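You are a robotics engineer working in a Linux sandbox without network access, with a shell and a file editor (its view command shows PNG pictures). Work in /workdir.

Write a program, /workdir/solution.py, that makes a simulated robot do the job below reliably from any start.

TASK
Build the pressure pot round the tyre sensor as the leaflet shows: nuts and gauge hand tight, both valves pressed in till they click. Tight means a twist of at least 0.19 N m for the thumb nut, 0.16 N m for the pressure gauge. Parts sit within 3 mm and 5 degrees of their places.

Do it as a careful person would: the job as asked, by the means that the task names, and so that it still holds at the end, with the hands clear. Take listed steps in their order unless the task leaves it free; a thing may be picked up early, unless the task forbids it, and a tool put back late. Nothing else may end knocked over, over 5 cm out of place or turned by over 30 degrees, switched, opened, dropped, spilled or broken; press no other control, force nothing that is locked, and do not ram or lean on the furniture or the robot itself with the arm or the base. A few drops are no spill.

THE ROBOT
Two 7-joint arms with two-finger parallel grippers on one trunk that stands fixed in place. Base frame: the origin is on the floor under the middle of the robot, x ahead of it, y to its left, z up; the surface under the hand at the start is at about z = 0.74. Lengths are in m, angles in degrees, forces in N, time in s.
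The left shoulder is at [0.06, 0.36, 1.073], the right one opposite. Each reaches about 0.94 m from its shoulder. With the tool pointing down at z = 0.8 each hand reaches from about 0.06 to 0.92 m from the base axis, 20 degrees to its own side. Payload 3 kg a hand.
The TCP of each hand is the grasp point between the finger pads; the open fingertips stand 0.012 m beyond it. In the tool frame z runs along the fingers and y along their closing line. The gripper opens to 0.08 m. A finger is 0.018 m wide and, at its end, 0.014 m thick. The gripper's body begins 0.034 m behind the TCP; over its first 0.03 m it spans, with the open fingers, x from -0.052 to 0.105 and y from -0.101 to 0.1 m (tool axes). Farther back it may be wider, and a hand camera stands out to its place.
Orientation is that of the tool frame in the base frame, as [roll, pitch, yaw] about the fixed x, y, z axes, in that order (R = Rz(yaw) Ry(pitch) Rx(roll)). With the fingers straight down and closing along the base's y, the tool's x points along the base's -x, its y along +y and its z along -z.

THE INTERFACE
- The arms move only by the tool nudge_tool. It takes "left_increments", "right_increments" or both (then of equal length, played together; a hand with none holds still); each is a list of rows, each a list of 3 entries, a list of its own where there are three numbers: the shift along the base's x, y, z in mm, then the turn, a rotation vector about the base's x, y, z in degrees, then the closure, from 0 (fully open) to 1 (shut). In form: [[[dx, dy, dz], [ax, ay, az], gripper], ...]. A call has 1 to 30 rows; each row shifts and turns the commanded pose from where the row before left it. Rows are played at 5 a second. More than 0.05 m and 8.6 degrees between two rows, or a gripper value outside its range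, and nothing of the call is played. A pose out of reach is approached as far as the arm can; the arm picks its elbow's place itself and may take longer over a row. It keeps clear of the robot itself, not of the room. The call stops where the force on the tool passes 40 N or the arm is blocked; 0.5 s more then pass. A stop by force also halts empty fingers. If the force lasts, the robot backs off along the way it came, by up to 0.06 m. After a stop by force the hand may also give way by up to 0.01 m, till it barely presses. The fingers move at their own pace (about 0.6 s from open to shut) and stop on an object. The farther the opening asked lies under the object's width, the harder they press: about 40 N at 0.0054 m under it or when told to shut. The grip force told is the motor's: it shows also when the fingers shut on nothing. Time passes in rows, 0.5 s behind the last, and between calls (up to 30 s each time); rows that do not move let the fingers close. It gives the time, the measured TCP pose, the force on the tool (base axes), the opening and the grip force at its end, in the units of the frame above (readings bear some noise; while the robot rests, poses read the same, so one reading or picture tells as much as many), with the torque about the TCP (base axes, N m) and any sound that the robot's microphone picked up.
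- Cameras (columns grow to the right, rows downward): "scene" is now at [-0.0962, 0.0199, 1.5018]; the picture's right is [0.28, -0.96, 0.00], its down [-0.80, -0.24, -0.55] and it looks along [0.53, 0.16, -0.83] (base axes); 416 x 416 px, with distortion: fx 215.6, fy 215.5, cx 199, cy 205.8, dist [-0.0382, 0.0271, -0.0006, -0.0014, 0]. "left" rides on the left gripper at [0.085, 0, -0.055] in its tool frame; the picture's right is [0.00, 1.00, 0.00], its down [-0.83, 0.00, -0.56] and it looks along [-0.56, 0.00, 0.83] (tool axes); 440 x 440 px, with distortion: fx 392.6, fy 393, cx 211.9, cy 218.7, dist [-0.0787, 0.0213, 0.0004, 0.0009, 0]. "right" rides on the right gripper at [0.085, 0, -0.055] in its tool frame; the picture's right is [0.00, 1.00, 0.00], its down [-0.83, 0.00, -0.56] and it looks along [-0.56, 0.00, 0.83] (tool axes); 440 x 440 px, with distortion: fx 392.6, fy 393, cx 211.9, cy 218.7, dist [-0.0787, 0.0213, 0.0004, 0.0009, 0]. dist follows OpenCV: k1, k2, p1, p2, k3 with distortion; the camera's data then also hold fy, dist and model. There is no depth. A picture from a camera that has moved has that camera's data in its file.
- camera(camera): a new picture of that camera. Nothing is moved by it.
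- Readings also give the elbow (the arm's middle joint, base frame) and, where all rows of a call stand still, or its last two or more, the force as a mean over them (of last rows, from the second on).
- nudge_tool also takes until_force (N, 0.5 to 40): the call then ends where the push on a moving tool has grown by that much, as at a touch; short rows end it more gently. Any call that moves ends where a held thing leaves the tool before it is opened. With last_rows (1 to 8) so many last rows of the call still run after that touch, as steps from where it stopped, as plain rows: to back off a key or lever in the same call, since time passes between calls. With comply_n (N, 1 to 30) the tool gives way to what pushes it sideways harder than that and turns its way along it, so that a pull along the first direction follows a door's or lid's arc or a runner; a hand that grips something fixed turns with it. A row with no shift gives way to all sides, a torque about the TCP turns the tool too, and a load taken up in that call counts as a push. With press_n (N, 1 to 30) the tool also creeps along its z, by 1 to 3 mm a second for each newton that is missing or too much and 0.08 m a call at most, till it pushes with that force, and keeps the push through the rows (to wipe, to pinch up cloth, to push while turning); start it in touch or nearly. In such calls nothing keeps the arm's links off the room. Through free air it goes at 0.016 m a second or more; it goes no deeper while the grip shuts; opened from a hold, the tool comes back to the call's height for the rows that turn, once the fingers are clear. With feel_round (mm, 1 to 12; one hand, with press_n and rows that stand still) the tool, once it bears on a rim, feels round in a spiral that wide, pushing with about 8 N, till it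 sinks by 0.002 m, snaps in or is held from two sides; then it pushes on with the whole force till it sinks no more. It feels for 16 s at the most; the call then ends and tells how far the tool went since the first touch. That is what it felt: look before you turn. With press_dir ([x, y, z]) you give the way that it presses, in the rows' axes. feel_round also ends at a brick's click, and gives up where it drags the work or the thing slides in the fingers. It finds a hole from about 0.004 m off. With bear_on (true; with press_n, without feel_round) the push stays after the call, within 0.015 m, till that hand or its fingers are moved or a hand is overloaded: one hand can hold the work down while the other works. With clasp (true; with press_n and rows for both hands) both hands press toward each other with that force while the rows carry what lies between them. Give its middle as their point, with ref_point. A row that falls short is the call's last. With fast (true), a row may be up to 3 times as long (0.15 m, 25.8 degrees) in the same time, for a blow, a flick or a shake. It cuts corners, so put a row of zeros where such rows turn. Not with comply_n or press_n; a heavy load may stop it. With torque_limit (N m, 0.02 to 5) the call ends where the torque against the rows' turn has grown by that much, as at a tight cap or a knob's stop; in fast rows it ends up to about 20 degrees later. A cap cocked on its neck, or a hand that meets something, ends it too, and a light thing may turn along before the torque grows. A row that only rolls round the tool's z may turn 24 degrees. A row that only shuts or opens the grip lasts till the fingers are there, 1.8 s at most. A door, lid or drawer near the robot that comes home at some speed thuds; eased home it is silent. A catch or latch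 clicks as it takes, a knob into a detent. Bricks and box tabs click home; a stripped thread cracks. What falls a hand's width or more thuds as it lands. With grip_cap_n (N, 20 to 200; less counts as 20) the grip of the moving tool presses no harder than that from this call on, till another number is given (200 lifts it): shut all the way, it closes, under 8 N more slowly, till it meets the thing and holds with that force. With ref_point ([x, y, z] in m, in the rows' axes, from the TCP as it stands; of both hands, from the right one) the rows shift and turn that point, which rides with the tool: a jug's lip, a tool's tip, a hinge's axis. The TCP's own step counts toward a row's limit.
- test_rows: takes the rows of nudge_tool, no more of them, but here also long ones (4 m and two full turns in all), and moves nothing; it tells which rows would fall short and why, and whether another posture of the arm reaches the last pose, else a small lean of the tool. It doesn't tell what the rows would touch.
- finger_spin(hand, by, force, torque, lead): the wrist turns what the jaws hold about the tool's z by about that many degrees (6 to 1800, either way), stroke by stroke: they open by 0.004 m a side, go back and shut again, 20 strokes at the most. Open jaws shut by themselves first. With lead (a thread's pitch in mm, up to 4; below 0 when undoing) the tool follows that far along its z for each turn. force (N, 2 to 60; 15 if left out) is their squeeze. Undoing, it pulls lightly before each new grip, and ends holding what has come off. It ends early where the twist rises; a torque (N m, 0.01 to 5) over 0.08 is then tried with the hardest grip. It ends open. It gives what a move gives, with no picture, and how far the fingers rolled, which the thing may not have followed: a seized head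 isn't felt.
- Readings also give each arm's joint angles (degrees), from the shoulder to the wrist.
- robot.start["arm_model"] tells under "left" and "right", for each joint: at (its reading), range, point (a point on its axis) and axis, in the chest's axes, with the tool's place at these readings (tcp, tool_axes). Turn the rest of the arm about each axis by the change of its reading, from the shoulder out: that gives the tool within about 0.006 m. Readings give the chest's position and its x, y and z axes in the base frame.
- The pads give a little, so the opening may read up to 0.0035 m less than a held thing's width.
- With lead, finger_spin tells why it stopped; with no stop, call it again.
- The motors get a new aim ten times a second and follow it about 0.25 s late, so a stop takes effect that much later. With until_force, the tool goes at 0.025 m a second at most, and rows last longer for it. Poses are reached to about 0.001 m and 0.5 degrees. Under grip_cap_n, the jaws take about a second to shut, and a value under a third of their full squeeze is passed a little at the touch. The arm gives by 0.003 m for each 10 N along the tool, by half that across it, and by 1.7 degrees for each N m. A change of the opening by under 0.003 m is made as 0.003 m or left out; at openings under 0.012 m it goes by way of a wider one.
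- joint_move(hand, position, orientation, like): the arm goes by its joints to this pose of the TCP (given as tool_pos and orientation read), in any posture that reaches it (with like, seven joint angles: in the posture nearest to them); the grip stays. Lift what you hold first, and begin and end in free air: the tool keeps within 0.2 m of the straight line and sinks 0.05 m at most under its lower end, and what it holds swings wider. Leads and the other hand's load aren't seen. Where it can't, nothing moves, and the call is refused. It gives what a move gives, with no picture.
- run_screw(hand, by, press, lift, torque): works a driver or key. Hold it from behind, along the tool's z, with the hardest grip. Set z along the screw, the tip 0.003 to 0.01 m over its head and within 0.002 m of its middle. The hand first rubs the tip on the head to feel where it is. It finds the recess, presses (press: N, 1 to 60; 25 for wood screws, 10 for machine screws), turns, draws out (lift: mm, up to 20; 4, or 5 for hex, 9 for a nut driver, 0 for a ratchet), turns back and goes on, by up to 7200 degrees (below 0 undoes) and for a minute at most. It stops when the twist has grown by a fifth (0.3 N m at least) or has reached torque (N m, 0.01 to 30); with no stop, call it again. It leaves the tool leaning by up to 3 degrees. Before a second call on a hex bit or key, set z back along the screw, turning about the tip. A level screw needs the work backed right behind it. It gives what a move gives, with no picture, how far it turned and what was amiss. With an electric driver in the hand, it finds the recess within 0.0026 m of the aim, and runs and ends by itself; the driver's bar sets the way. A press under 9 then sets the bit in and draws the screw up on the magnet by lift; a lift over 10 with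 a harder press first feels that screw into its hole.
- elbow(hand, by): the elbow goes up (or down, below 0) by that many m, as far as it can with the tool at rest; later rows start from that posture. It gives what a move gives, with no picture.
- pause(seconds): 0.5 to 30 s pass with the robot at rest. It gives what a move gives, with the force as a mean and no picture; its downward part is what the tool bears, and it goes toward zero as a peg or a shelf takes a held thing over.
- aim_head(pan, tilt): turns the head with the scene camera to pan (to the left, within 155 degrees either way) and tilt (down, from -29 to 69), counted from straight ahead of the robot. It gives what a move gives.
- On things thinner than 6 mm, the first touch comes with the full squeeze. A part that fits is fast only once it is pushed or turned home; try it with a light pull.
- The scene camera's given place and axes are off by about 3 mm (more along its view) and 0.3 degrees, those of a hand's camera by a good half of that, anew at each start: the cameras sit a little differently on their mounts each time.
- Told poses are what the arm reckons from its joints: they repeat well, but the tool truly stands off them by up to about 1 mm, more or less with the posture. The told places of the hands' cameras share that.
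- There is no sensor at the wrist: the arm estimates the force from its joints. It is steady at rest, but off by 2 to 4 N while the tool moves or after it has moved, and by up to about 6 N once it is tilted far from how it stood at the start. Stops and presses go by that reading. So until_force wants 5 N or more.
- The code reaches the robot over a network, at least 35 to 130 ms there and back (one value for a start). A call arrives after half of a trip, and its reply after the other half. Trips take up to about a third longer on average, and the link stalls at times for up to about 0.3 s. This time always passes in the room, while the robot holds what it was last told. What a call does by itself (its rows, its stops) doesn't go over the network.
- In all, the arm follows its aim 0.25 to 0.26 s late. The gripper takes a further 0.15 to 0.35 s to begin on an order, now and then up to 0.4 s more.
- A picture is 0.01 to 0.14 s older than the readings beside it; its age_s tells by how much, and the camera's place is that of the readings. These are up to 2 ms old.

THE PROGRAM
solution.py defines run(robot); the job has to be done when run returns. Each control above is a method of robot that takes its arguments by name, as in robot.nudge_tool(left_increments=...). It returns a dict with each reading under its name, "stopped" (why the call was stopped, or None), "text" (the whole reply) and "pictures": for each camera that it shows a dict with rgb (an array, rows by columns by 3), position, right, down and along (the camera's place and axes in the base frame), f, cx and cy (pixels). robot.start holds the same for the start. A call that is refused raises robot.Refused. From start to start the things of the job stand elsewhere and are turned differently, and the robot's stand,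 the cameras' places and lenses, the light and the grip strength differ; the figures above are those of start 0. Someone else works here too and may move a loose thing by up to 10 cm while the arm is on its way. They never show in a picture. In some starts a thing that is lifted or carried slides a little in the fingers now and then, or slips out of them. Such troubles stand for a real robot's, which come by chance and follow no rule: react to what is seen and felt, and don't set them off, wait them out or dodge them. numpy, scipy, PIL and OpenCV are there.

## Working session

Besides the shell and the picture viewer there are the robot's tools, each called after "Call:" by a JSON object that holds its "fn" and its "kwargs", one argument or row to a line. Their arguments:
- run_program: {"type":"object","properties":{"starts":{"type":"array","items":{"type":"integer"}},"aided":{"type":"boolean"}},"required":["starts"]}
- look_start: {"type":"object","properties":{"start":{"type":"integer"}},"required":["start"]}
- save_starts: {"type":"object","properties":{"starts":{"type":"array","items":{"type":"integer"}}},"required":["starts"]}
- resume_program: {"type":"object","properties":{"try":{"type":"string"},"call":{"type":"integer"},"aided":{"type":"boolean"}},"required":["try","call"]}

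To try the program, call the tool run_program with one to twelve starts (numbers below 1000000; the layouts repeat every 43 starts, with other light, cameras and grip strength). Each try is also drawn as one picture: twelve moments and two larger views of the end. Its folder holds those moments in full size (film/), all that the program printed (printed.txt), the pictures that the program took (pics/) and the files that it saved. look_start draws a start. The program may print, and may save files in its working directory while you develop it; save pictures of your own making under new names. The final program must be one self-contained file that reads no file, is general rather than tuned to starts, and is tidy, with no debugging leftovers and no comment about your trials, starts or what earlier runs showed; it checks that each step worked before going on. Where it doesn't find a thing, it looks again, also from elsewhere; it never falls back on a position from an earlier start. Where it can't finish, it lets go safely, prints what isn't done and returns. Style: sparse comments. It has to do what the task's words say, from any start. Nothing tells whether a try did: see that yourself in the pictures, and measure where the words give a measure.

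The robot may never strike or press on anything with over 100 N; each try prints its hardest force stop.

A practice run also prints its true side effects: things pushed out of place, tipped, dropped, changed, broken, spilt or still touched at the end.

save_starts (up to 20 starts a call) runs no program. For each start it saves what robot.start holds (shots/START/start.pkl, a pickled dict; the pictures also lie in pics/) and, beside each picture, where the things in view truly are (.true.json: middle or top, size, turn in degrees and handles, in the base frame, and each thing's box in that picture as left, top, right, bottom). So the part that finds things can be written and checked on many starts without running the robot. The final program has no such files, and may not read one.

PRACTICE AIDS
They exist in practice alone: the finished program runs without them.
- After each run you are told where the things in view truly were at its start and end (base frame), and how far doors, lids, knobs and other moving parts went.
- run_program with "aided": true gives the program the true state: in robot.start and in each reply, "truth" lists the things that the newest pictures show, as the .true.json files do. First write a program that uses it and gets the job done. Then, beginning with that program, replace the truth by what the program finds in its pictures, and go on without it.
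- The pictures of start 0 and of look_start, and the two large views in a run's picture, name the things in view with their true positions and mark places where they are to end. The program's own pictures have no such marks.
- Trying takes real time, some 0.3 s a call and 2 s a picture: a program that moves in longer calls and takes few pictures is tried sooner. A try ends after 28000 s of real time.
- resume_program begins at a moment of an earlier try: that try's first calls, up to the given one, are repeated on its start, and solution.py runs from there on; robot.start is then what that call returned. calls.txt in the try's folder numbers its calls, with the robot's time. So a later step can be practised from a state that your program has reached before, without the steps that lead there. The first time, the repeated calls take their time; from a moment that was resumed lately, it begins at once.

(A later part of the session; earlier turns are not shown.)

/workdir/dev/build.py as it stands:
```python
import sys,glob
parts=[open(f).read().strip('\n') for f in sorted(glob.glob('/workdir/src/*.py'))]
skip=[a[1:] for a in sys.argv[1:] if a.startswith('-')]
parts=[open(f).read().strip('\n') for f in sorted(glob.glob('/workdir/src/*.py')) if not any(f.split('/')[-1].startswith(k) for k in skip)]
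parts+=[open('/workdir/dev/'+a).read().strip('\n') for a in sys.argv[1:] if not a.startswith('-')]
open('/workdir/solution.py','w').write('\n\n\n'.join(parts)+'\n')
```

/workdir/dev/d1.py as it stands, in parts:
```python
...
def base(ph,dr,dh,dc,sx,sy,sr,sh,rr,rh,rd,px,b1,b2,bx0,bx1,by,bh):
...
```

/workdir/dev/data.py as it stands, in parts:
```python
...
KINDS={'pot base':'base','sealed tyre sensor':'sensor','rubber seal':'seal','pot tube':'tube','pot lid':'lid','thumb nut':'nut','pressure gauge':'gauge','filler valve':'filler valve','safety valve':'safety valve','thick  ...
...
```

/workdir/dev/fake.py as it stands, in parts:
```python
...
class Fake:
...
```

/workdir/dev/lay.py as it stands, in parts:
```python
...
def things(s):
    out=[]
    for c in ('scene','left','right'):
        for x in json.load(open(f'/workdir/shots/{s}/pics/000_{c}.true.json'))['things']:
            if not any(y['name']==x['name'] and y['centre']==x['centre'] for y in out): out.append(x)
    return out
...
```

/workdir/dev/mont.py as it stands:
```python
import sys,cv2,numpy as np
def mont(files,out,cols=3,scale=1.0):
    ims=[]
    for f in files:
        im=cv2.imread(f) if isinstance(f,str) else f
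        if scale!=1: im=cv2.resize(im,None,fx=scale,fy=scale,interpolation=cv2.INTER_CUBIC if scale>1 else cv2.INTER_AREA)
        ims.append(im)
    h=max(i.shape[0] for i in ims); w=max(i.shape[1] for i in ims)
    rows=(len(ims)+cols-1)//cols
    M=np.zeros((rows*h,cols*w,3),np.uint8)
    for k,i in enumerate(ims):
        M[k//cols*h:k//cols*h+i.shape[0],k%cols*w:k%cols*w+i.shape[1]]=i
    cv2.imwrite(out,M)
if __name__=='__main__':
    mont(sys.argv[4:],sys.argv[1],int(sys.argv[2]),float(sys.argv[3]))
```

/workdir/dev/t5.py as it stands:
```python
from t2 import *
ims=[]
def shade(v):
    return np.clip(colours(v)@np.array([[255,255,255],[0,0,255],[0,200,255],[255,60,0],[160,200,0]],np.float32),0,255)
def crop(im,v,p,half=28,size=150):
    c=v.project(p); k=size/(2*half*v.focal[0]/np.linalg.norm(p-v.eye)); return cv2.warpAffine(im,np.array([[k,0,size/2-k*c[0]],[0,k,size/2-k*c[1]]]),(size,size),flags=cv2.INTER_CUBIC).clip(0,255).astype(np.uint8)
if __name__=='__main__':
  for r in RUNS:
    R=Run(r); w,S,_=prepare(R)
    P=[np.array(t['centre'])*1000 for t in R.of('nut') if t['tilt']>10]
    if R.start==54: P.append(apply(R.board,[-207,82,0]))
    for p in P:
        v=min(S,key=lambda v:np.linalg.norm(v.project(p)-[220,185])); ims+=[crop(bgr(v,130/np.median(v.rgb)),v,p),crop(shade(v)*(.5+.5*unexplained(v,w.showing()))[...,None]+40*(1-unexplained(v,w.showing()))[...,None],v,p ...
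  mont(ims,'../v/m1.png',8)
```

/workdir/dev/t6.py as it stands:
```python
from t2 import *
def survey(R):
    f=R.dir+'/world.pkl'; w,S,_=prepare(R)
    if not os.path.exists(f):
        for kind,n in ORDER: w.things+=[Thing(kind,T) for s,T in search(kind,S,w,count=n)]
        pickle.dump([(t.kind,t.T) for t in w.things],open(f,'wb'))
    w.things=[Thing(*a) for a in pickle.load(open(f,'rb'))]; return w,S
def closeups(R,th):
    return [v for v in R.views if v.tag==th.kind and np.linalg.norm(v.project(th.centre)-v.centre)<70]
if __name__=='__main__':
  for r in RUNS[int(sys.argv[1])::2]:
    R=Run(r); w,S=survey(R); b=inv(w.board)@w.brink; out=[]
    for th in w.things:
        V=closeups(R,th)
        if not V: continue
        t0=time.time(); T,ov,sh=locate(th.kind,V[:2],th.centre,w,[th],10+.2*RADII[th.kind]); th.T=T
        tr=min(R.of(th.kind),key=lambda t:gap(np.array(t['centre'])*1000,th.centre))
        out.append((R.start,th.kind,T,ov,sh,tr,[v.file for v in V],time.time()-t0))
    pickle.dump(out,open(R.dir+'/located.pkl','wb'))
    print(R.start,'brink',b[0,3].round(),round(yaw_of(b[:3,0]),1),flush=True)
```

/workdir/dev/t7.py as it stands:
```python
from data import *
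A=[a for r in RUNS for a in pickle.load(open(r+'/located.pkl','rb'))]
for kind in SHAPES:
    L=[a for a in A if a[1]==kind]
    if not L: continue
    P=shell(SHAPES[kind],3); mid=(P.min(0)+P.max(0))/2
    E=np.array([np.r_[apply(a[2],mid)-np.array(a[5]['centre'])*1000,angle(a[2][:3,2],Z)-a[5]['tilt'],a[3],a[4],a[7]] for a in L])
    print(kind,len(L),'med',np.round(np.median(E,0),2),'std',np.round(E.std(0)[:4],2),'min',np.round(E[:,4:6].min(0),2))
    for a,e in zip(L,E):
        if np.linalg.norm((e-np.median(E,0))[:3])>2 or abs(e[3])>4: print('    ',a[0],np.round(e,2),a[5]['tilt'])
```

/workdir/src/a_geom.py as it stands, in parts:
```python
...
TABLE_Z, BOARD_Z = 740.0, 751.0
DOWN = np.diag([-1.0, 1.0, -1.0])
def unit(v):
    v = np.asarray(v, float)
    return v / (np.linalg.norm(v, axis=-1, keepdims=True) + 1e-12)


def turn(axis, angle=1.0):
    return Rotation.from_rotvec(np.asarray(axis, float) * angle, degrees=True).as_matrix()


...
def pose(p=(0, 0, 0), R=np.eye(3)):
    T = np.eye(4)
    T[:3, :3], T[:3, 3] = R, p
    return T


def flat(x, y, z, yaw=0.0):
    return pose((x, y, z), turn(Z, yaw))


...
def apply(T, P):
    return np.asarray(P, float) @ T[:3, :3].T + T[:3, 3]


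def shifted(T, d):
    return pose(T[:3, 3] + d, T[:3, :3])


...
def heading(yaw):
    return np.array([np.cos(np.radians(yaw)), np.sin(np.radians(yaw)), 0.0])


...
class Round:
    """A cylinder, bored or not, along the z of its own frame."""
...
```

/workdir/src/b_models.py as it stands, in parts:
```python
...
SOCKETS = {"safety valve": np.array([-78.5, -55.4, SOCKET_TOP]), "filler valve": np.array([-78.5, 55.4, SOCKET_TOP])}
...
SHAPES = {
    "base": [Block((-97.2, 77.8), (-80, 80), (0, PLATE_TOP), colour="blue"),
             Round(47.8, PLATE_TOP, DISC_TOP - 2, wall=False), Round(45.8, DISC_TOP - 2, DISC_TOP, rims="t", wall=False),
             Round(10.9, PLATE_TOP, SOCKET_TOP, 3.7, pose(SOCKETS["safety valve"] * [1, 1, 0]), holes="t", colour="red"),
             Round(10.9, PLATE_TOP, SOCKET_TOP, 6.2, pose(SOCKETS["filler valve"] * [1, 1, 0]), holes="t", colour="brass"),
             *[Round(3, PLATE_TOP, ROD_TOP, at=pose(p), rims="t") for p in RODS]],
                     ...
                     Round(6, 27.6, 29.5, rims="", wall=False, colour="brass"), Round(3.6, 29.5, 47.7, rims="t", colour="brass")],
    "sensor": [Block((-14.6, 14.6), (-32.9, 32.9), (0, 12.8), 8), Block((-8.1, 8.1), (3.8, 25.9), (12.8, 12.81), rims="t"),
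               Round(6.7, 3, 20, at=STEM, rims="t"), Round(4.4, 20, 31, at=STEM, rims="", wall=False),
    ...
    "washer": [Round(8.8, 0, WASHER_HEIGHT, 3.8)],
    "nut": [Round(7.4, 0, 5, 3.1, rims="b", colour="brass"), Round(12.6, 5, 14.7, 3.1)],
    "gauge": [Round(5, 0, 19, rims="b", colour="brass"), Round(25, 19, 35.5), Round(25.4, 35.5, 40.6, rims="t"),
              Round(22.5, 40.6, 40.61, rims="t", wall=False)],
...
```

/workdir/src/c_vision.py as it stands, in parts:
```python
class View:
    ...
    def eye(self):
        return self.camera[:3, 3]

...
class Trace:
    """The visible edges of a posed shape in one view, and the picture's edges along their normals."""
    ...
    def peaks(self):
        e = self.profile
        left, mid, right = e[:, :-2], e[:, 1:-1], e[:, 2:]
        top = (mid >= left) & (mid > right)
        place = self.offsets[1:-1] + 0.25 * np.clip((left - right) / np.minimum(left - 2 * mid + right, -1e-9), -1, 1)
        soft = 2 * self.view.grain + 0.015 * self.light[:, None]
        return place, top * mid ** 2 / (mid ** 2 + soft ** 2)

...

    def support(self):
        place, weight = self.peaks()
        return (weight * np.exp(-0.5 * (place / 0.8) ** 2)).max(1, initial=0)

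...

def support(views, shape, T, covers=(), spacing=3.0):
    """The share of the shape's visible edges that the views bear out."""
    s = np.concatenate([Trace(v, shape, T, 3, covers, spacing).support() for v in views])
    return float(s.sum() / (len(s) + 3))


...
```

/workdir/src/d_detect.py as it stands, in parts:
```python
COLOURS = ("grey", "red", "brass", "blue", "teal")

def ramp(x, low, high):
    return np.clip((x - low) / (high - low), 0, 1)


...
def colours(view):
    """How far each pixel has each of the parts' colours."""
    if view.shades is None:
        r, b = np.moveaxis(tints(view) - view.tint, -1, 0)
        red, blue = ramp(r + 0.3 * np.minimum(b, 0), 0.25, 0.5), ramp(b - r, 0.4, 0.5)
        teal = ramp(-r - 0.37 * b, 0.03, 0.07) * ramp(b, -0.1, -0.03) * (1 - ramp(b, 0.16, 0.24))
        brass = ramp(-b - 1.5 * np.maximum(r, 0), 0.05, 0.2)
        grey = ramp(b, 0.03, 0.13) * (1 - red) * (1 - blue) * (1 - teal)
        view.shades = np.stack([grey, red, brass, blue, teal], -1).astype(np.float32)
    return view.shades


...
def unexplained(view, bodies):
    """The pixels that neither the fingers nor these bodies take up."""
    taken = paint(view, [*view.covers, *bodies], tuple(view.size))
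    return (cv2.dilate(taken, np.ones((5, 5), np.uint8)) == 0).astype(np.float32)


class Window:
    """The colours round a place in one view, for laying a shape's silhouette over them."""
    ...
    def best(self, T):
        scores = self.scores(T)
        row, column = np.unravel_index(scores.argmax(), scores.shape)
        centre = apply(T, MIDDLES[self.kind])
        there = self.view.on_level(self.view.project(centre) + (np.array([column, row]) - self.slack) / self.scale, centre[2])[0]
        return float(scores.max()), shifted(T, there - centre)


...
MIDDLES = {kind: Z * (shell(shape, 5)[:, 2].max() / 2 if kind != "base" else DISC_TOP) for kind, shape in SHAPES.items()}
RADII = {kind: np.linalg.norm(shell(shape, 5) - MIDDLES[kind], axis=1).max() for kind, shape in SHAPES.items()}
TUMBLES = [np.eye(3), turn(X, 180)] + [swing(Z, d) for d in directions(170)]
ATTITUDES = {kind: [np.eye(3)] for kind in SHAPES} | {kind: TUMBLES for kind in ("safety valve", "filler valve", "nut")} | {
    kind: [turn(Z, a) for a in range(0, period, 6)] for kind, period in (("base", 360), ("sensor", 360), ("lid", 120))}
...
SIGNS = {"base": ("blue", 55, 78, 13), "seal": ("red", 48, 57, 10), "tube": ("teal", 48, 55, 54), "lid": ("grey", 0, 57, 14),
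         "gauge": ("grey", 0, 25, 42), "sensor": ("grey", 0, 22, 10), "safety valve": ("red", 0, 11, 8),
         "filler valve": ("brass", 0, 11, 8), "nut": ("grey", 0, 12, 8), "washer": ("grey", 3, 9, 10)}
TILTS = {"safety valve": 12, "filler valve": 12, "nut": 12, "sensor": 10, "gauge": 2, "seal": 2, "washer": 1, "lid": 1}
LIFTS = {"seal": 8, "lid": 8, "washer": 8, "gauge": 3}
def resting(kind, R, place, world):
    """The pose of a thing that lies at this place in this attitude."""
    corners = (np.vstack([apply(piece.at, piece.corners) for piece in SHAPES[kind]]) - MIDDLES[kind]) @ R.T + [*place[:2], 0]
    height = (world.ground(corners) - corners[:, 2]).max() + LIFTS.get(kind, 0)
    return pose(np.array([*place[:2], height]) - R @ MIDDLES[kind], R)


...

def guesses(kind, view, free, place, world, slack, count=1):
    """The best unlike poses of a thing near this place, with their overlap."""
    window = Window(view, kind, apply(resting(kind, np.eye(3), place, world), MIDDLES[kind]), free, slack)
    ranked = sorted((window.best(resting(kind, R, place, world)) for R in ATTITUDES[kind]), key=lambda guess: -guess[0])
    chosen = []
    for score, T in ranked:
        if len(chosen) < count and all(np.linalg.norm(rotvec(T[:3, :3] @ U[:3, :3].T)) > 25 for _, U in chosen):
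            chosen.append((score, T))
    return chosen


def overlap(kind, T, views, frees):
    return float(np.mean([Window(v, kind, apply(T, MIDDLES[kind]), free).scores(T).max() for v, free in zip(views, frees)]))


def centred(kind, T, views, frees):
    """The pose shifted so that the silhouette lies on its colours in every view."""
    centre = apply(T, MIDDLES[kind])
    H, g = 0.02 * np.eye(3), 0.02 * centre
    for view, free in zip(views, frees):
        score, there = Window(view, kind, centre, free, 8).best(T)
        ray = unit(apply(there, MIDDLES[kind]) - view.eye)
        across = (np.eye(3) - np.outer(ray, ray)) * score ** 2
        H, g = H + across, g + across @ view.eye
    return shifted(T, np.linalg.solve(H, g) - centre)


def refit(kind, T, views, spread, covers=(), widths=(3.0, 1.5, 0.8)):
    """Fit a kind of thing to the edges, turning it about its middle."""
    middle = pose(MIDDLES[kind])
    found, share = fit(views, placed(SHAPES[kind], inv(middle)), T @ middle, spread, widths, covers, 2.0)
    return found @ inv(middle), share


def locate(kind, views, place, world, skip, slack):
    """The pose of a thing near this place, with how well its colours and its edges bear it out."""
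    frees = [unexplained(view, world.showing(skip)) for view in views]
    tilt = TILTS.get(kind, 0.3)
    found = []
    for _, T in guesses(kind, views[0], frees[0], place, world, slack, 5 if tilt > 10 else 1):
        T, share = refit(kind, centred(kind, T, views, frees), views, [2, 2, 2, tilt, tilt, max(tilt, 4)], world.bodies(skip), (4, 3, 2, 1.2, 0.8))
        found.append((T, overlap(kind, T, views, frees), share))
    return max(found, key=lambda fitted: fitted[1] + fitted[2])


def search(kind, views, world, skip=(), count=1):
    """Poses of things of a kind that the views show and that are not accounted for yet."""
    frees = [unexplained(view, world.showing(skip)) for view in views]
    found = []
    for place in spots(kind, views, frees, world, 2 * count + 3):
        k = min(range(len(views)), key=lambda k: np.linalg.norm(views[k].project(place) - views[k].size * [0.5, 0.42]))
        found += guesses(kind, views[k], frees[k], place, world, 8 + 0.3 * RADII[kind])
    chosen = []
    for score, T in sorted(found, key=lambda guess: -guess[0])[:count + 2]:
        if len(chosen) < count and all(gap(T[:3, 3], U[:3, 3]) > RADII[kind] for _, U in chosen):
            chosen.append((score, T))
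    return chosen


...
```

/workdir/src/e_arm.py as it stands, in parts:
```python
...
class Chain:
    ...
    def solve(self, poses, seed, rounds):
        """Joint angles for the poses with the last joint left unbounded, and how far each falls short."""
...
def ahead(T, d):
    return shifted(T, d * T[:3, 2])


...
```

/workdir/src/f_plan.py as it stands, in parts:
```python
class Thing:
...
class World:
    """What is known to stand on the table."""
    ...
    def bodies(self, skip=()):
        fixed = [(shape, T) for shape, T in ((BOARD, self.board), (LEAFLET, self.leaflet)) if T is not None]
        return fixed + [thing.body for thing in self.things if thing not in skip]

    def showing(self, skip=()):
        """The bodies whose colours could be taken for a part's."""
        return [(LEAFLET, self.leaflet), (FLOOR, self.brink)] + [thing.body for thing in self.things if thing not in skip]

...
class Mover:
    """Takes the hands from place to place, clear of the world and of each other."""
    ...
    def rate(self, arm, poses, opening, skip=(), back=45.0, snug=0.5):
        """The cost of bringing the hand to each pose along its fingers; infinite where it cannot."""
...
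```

View /workdir/v/m1.png

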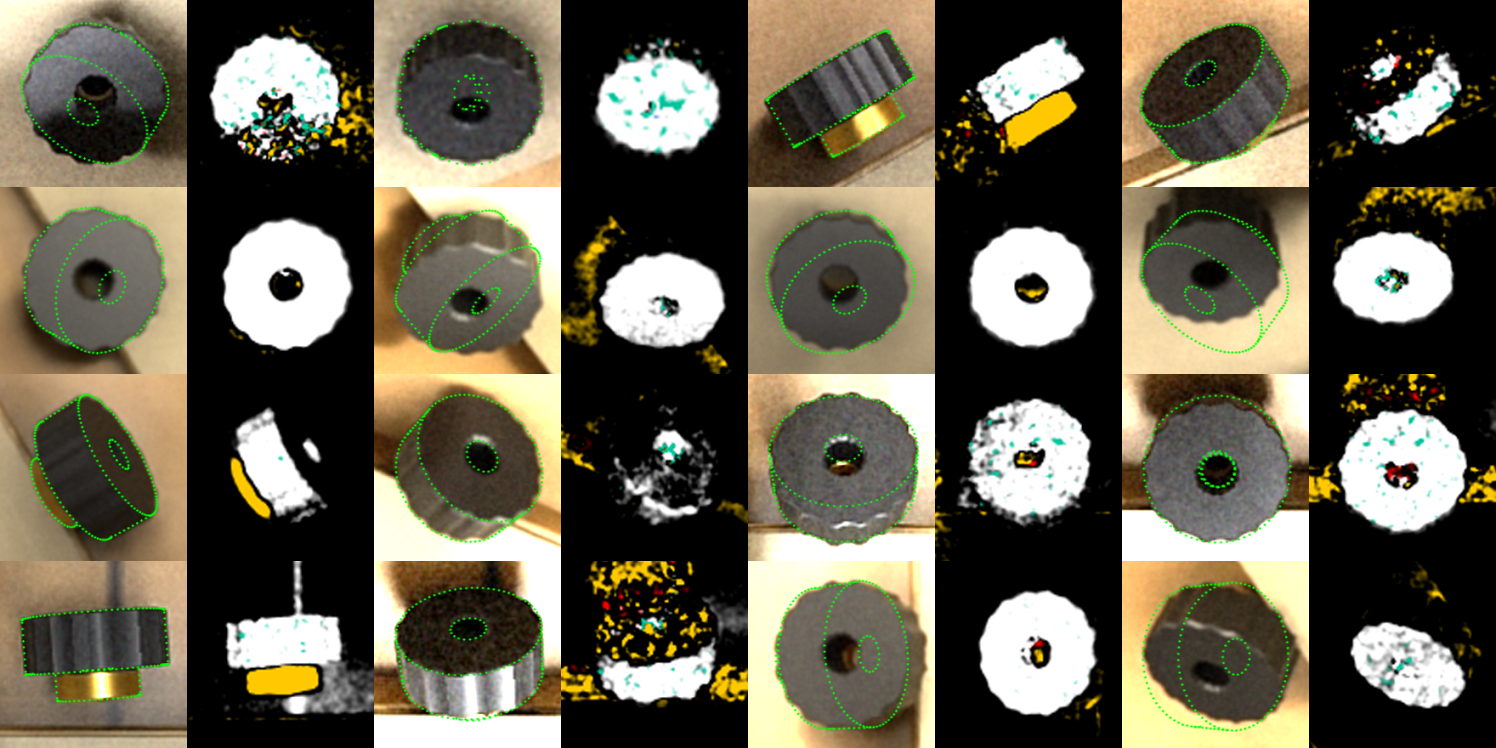

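```bash
cd /workdir; python3 - <<'E'
s=open('src/d_detect.py').read()
s=s.replace('COLOURS = ("grey", "red", "brass", "blue", "teal")','COLOURS = ("grey", "red", "brass", "blue", "teal", "black")')
s=s.replace('''        brass = ramp(-b - 1.5 * np.maximum(r, 0), 0.05, 0.2)
''','''        brass = ramp(-b - 1.5 * np.maximum(r, 0) - 4 / (view.light + 1), 0.02, 0.17)
''')
s=s.replace('''        view.shades = np.stack([grey, red, brass, blue, teal], -1).astype(np.float32)
''','''        light = cv2.GaussianBlur(view.rgb.mean(-1), (0, 0), 0.9) + 2
        dark = ramp(np.log(cv2.morphologyEx(light, cv2.MORPH_CLOSE, np.ones((91, 91), np.uint8)) / light), 0.45, 0.9)
        black = np.maximum(grey, dark * (1 - red) * (1 - brass) * (1 - blue) * ramp(b - r, -0.45, -0.15))
        view.shades = np.stack([grey, red, brass, blue, teal, black], -1).astype(np.float32)
''')
s=s.replace('"sensor": ("grey", 0, 22, 10)','"sensor": ("black", 0, 22, 10)').replace('"nut": ("grey", 0, 12, 8)','"nut": ("black", 0, 12, 8)')
i=s.index("def guesses("); j=s.index("def overlap(")
s=s[:i]+'''def guess(kind, view, free, place, world, slack):
    """The pose near this place whose silhouette suits the colours best, and its overlap."""
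    window = Window(view, kind, apply(resting(kind, np.eye(3), place, world), MIDDLES[kind]), free, slack)
    return max((window.best(resting(kind, R, place, world)) for R in ATTITUDES[kind]), key=lambda found: found[0])


'''+s[j:]
i=s.index("def centred("); j=s.index("def refit(")
s=s[:i]+'''def centred(T, windows):
    """The pose shifted so that the silhouette lies on its colours in every window, and the mean overlap."""
    middle = MIDDLES[windows[0].kind]
    centre = apply(T, middle)
    H, g, scores = 0.02 * np.eye(3), 0.02 * centre, []
    for window in windows:
        score, there = window.best(T)
        ray = unit(apply(there, middle) - window.view.eye)
        across = (np.eye(3) - np.outer(ray, ray)) * score ** 2
        H, g = H + across, g + across @ window.view.eye
        scores.append(score)
    return shifted(T, np.linalg.solve(H, g) - centre), np.mean(scores)


'''+s[j:]
i=s.index("def locate("); j=s.index("def search(")
s=s[:i]+'''def locate(kind, views, place, world, skip, slack):
    """The pose of a thing near this place, with how well its colours and its edges bear it out."""
    frees = [unexplained(view, world.showing(skip)) for view in views]
    T = guess(kind, views[0], frees[0], place, world, slack)[1]
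    T = centred(T, [Window(view, kind, apply(T, MIDDLES[kind]), free, 12) for view, free in zip(views, frees)])[0]
    starts = [T]
    if ATTITUDES[kind] is TUMBLES:
        centre = apply(T, MIDDLES[kind])
        windows = [Window(view, kind, centre, free, 5) for view, free in zip(views, frees)]
        tries = sorted((centred(pose(centre - R @ MIDDLES[kind], R), windows) for R in TUMBLES), key=lambda t: -t[1])[:60]
        tries.sort(key=lambda t: -t[1] - 2 * support(views, SHAPES[kind], t[0], width=2.0))
        starts = [T for T, _ in tries[:6]] + [resting(kind, np.eye(3), centre, world)]
    tilt = TILTS.get(kind, 0.3)
    found = []
    for T in starts:
        T, share = refit(kind, T, views, [2, 2, 2, tilt, tilt, max(tilt, 4)], world.bodies(skip), (4, 3, 2, 1.2, 0.8))
        found.append((T, overlap(kind, T, views, frees), share))
    return max(found, key=lambda fitted: fitted[1] + 2 * fitted[2])


'''+s[j:]
s=s.replace("found += guesses(kind, views[k], frees[k], place, world, 8 + 0.3 * RADII[kind])","found.append(guess(kind, views[k], frees[k], place, world, 8 + 0.3 * RADII[kind]))")
s=s.replace("key=lambda guess: -guess[0])[:count + 2]:","key=lambda item: -item[0]):")
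s=s.replace('"seal": 2, ','"seal": 0.6, ')
open('src/d_detect.py','w').write(s)
s=open('src/c_vision.py').read()
s=s.replace('''    def support(self):
        place, weight = self.peaks()
        return (weight * np.exp(-0.5 * (place / 0.8) ** 2)).max(1, initial=0)''','''    def support(self, width):
        place, weight = self.peaks()
        return (weight * np.exp(-0.5 * (place / width) ** 2)).max(1, initial=0)''')
s=s.replace("def support(views, shape, T, covers=(), spacing=3.0):","def support(views, shape, T, covers=(), spacing=3.0, width=0.8):")
s=s.replace("Trace(v, shape, T, 3, covers, spacing).support() for","Trace(v, shape, T, 2 * width + 1.5, covers, spacing).support(width) for")
open('src/c_vision.py','w').write(s)
s=open('src/b_models.py').read()
s=s.replace("Round(12.6, 5, 14.7, 3.1)]",'Round(12.6, 5, 14.7, 3.1, colour="black")]')
s=s.replace("(0, 12.8), 8)",'(0, 12.8), 8, colour="black")').replace("Round(25, 19, 35.5)",'Round(25, 19, 35.5, colour="black")')
open('src/b_models.py','w').write(s)
s=open('dev/t5.py').read()
s=s.replace("[160,200,0]]","[160,200,0],[60,60,60]]").replace("[[255,255,255]","[[150,150,150]")
open('dev/t5.py','w').write(s)
E
cd dev; export OMP_NUM_THREADS=1; rm -f ../runs/*/world.pkl; time (python3 t6.py 0 > /tmp/a & python3 t6.py 1 >/tmp/b; wait); python3 t7.py
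```

```text
base 14 med [ 0.16 -0.1  -0.07  0.29  0.84  0.7   0.78] std [0.99 0.74 0.3  0.16] min [0.74 0.57]
     61 [-1.87 -0.92 -0.36  0.74  0.74  0.6   0.77] 0
safety valve 12 med [-0.6  -0.04 -1.14 -0.03  0.85  0.61  2.4 ] std [0.4  0.49 0.38 0.74] min [0.77 0.54]
filler valve 14 med [ 0.04  0.27 -1.15 -0.05  0.88  0.66  2.09] std [0.67 0.6  0.55 0.77] min [0.82 0.54]
sensor 14 med [ 0.04  0.17 -0.71  0.4   0.75  0.71  0.42] std [0.65 0.77 0.47 0.22] min [0.7  0.65]
seal 28 med [-0.12 -0.12 -0.42  0.58  0.87  0.75  0.15] std [0.57 0.77 0.45 0.23] min [0.86 0.68]
tube 14 med [ 0.01  0.08 -0.39  0.11  0.73  0.57  0.29] std [0.7  0.82 0.41 0.06] min [0.57 0.39]
     53 [ 0.63 -1.83  0.2   0.23  0.76  0.52  0.32] 0
lid 14 med [ 0.05 -0.25 -1.28  0.52  0.87  0.64  0.34] std [0.69 0.69 0.41 0.17] min [0.66 0.47]
nut 40 med [-0.12  0.17 -0.34  0.93  0.83  0.6   2.53] std [0.61 0.57 0.54 1.07] min [0.58 0.48]
     3 [ 1.18  0.02 -2.02  0.91  0.59  0.55  2.51] 90
gauge 14 med [-0.07 -0.11 -0.37  0.45  0.77  0.75  0.21] std [0.56 0.47 0.52 0.45] min [0.68 0.59]
real	2m57.194s
user	5m43.766s
sys	0m1.744s
```

```bash
cd /workdir
cd dev; cat > t9.py <<'E'
from data import *
from fake import Fake
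import time
def truth_world(s):
    T=things(s); P=lambda t:np.array(t['centre'])*1000
    b=[t for t in T if 'board' in t['name']][0]; w=World(); w.board=B=flat(*P(b)[:2],BOARD_Z,b['yaw']+90); w.leaflet=B@flat(205,0,-11); w.brink=B@flat(-214,0,-11)
    for t in T:
        k=KINDS.get(t['name'])
        if k=='base': w.things.append(Thing(k,flat(*(P(t)+10*heading(t['yaw']+90))[:2],BOARD_Z,t['yaw']+90)))
        elif k=='sensor': w.things.append(Thing(k,flat(*(P(t)-18*heading(t['yaw']+90))[:2],BOARD_Z,t['yaw']+90)))
        elif k: w.things.append(Thing(k,pose(P(t)-MIDDLES[k])))
    return w
if __name__=='__main__':
  for s in range(int(sys.argv[1]),43,2):
    m=Mover(Fake(s)); m.world=w=truth_world(s); base=[t for t in w.things if t.kind=='base'][0]; o=[]
    w.things=[t for t in w.things if 'valve' not in t.kind]
    for kind,h in(('safety valve',31),('filler valve',25)):
        goal=base.T@pose(SOCKETS[kind]-8*Z)
        for th in(-50,63,72):
            R=turn(Y,th)@DOWN; G=ahead(pose(h*Z,R),-6.5)
            c=[m.rate(a,[goal@pose(R=turn(Z,b))@G for b in range(0,360,15)],24,back=0) for a in m.arms]
            o.append(f'{th}:'+'/'.join(f'{np.isfinite(x).sum()},{min(x.min(),99):.0f}' for x in c))
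        o.append('|')
    print(s,*o,flush=True)
E
cd /workdir; python3 dev/build.py x_collect.py; cd dev; export OMP_NUM_THREADS=1; time (python3 t9.py 0 > /tmp/a & python3 t9.py 1 >/tmp/b; wait); cat /tmp/a /tmp/b | sort -n
```

```text
0 -50:3,3/5,4 63:9,0/8,0 72:6,0/9,0 | -50:0,99/1,6 63:6,0/6,1 72:3,1/2,3 |
1 -50:3,3/1,3 63:9,0/7,0 72:8,0/3,0 | -50:0,99/0,99 63:6,0/8,0 72:5,1/5,1 |
2 -50:3,3/3,5 63:8,0/8,0 72:7,0/8,0 | -50:1,3/0,99 63:4,0/7,0 72:3,1/5,2 |
3 -50:0,99/2,3 63:0,99/0,99 72:0,99/0,99 | -50:0,99/0,99 63:4,2/2,2 72:0,99/1,7 |
4 -50:3,3/1,3 63:8,0/8,0 72:9,0/7,0 | -50:0,99/0,99 63:6,0/6,0 72:5,1/5,1 |
5 -50:4,3/2,4 63:8,0/9,0 72:6,0/3,0 | -50:0,99/1,4 63:7,0/6,0 72:4,1/5,1 |
6 -50:0,99/4,3 63:0,99/2,0 72:0,99/1,7 | -50:0,99/0,99 63:5,0/4,0 72:5,1/3,1 |
7 -50:4,3/1,2 63:9,0/7,0 72:9,0/6,0 | -50:0,99/0,99 63:6,0/6,0 72:5,0/7,0 |
8 -50:3,3/0,99 63:8,0/9,0 72:9,0/8,0 | -50:1,6/0,99 63:5,0/9,0 72:3,1/4,1 |
9 -50:3,3/3,5 63:9,0/7,0 72:8,0/5,0 | -50:0,99/0,99 63:5,0/8,0 72:4,1/3,1 |
10 -50:5,0/2,5 63:8,0/8,0 72:9,0/7,0 | -50:0,99/1,4 63:9,0/8,0 72:7,0/9,0 |
11 -50:3,3/2,5 63:9,0/8,0 72:10,0/9,0 | -50:0,99/2,4 63:6,0/9,0 72:3,1/5,2 |
12 -50:3,3/2,5 63:8,0/8,0 72:8,0/9,0 | -50:1,3/0,99 63:5,0/8,0 72:4,1/8,1 |
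13 -50:5,0/4,2 63:7,0/8,0 72:8,0/9,0 | -50:0,99/3,1 63:7,0/8,0 72:7,0/9,1 |
14 -50:3,3/1,6 63:9,0/8,0 72:9,0/8,0 | -50:0,99/1,4 63:6,0/9,0 72:2,1/6,1 |
15 -50:0,99/0,99 63:8,0/8,0 72:9,0/8,0 | -50:1,3/0,99 63:6,0/9,0 72:3,1/3,1 |
16 -50:2,3/4,2 63:9,0/8,0 72:10,0/10,0 | -50:0,99/1,4 63:5,0/9,0 72:5,1/7,1 |
17 -50:3,3/0,99 63:8,0/8,0 72:9,0/7,0 | -50:1,3/1,3 63:6,0/9,0 72:3,1/5,1 |
18 -50:3,3/0,99 63:9,0/7,0 72:9,0/6,0 | -50:0,99/0,99 63:0,99/2,3 72:0,99/0,99 |
19 -50:3,3/0,99 63:8,0/8,0 72:1,2/1,2 | -50:0,99/1,4 63:7,0/8,0 72:7,1/7,1 |
20 -50:1,3/1,5 63:9,0/8,0 72:4,0/6,0 | -50:0,99/1,4 63:5,0/3,0 72:5,1/3,2 |
21 -50:5,3/4,4 63:8,0/8,0 72:9,0/9,0 | -50:0,99/2,5 63:9,0/8,0 72:7,1/6,1 |
22 -50:2,3/4,5 63:9,0/7,0 72:10,0/8,0 | -50:0,99/0,99 63:3,2/3,0 72:0,99/2,2 |
23 -50:1,3/1,6 63:8,0/9,0 72:9,0/8,0 | -50:0,99/2,4 63:7,0/9,0 72:6,1/6,1 |
24 -50:2,3/5,3 63:1,3/5,0 72:1,3/2,1 | -50:0,99/0,99 63:7,0/11,0 72:7,1/6,1 |
25 -50:4,3/1,4 63:9,0/5,0 72:9,0/5,0 | -50:3,1/2,3 63:8,0/9,0 72:9,0/9,0 |
26 -50:3,3/5,3 63:8,0/7,0 72:4,0/4,1 | -50:0,99/0,99 63:6,2/4,2 72:0,99/2,2 |
27 -50:4,2/1,6 63:8,0/8,0 72:9,0/7,0 | -50:1,4/0,99 63:7,0/8,0 72:6,1/6,1 |
28 -50:3,3/6,4 63:8,0/8,0 72:9,0/9,0 | -50:0,99/1,7 63:6,0/7,1 72:3,1/3,2 |
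29 -50:2,3/2,5 63:9,0/8,0 72:10,0/9,0 | -50:0,99/1,5 63:6,0/8,0 72:3,1/4,2 |
30 -50:4,3/0,99 63:8,0/4,0 72:7,0/4,0 | -50:2,2/0,99 63:8,0/9,0 72:9,0/8,0 |
31 -50:7,3/7,2 63:7,0/7,0 72:6,0/9,0 | -50:0,99/0,99 63:2,0/2,0 72:2,3/2,2 |
32 -50:2,3/6,4 63:8,0/8,0 72:9,0/9,0 | -50:0,99/1,7 63:6,0/7,0 72:5,1/5,2 |
33 -50:2,3/4,5 63:9,0/7,0 72:7,0/5,0 | -50:0,99/0,99 63:5,0/7,0 72:5,1/5,1 |
34 -50:2,3/1,6 63:8,0/9,0 72:9,0/9,0 | -50:1,4/1,4 63:5,0/9,0 72:2,1/3,1 |
36 -50:3,3/0,99 63:8,0/7,0 72:6,0/6,0 | -50:1,4/0,99 63:3,0/5,0 72:2,1/4,1 |
38 -50:3,2/2,3 63:8,0/6,0 72:9,0/4,0 | -50:1,3/1,4 63:5,0/7,0 72:4,1/5,1 |
40 -50:3,3/3,5 63:8,0/8,0 72:9,0/9,0 | -50:0,99/2,4 63:6,0/8,0 72:6,1/7,1 |
42 -50:3,3/1,6 63:8,0/7,0 72:9,0/7,0 | -50:1,3/1,4 63:7,0/7,0 72:2,1/4,1 |Traceback (most recent call last):
  File "/workdir/dev/t9.py", line 15, in <module>
    m=Mover(Fake(s)); m.world=w=truth_world(s); base=[t for t in w.things if t.kind=='base'][0]; o=[]
                                ~~~~~~~~~~~^^^
  File "/workdir/dev/t9.py", line 6, in truth_world
    b=[t for t in T if 'board' in t['name']][0]; w=World(); w.board=B=flat(*P(b)[:2],BOARD_Z,b['yaw']+90); w.leaflet=B@flat(205,0,-11); w.brink=B@flat(-214,0,-11)
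      ~~~~~~~~~~~~~~~~~~~~~~~~~~~~~~~~~~~~~~^^^
IndexError: list index out of range

real	0m7.970s
user	0m14.115s
sys	0m0.172s
```

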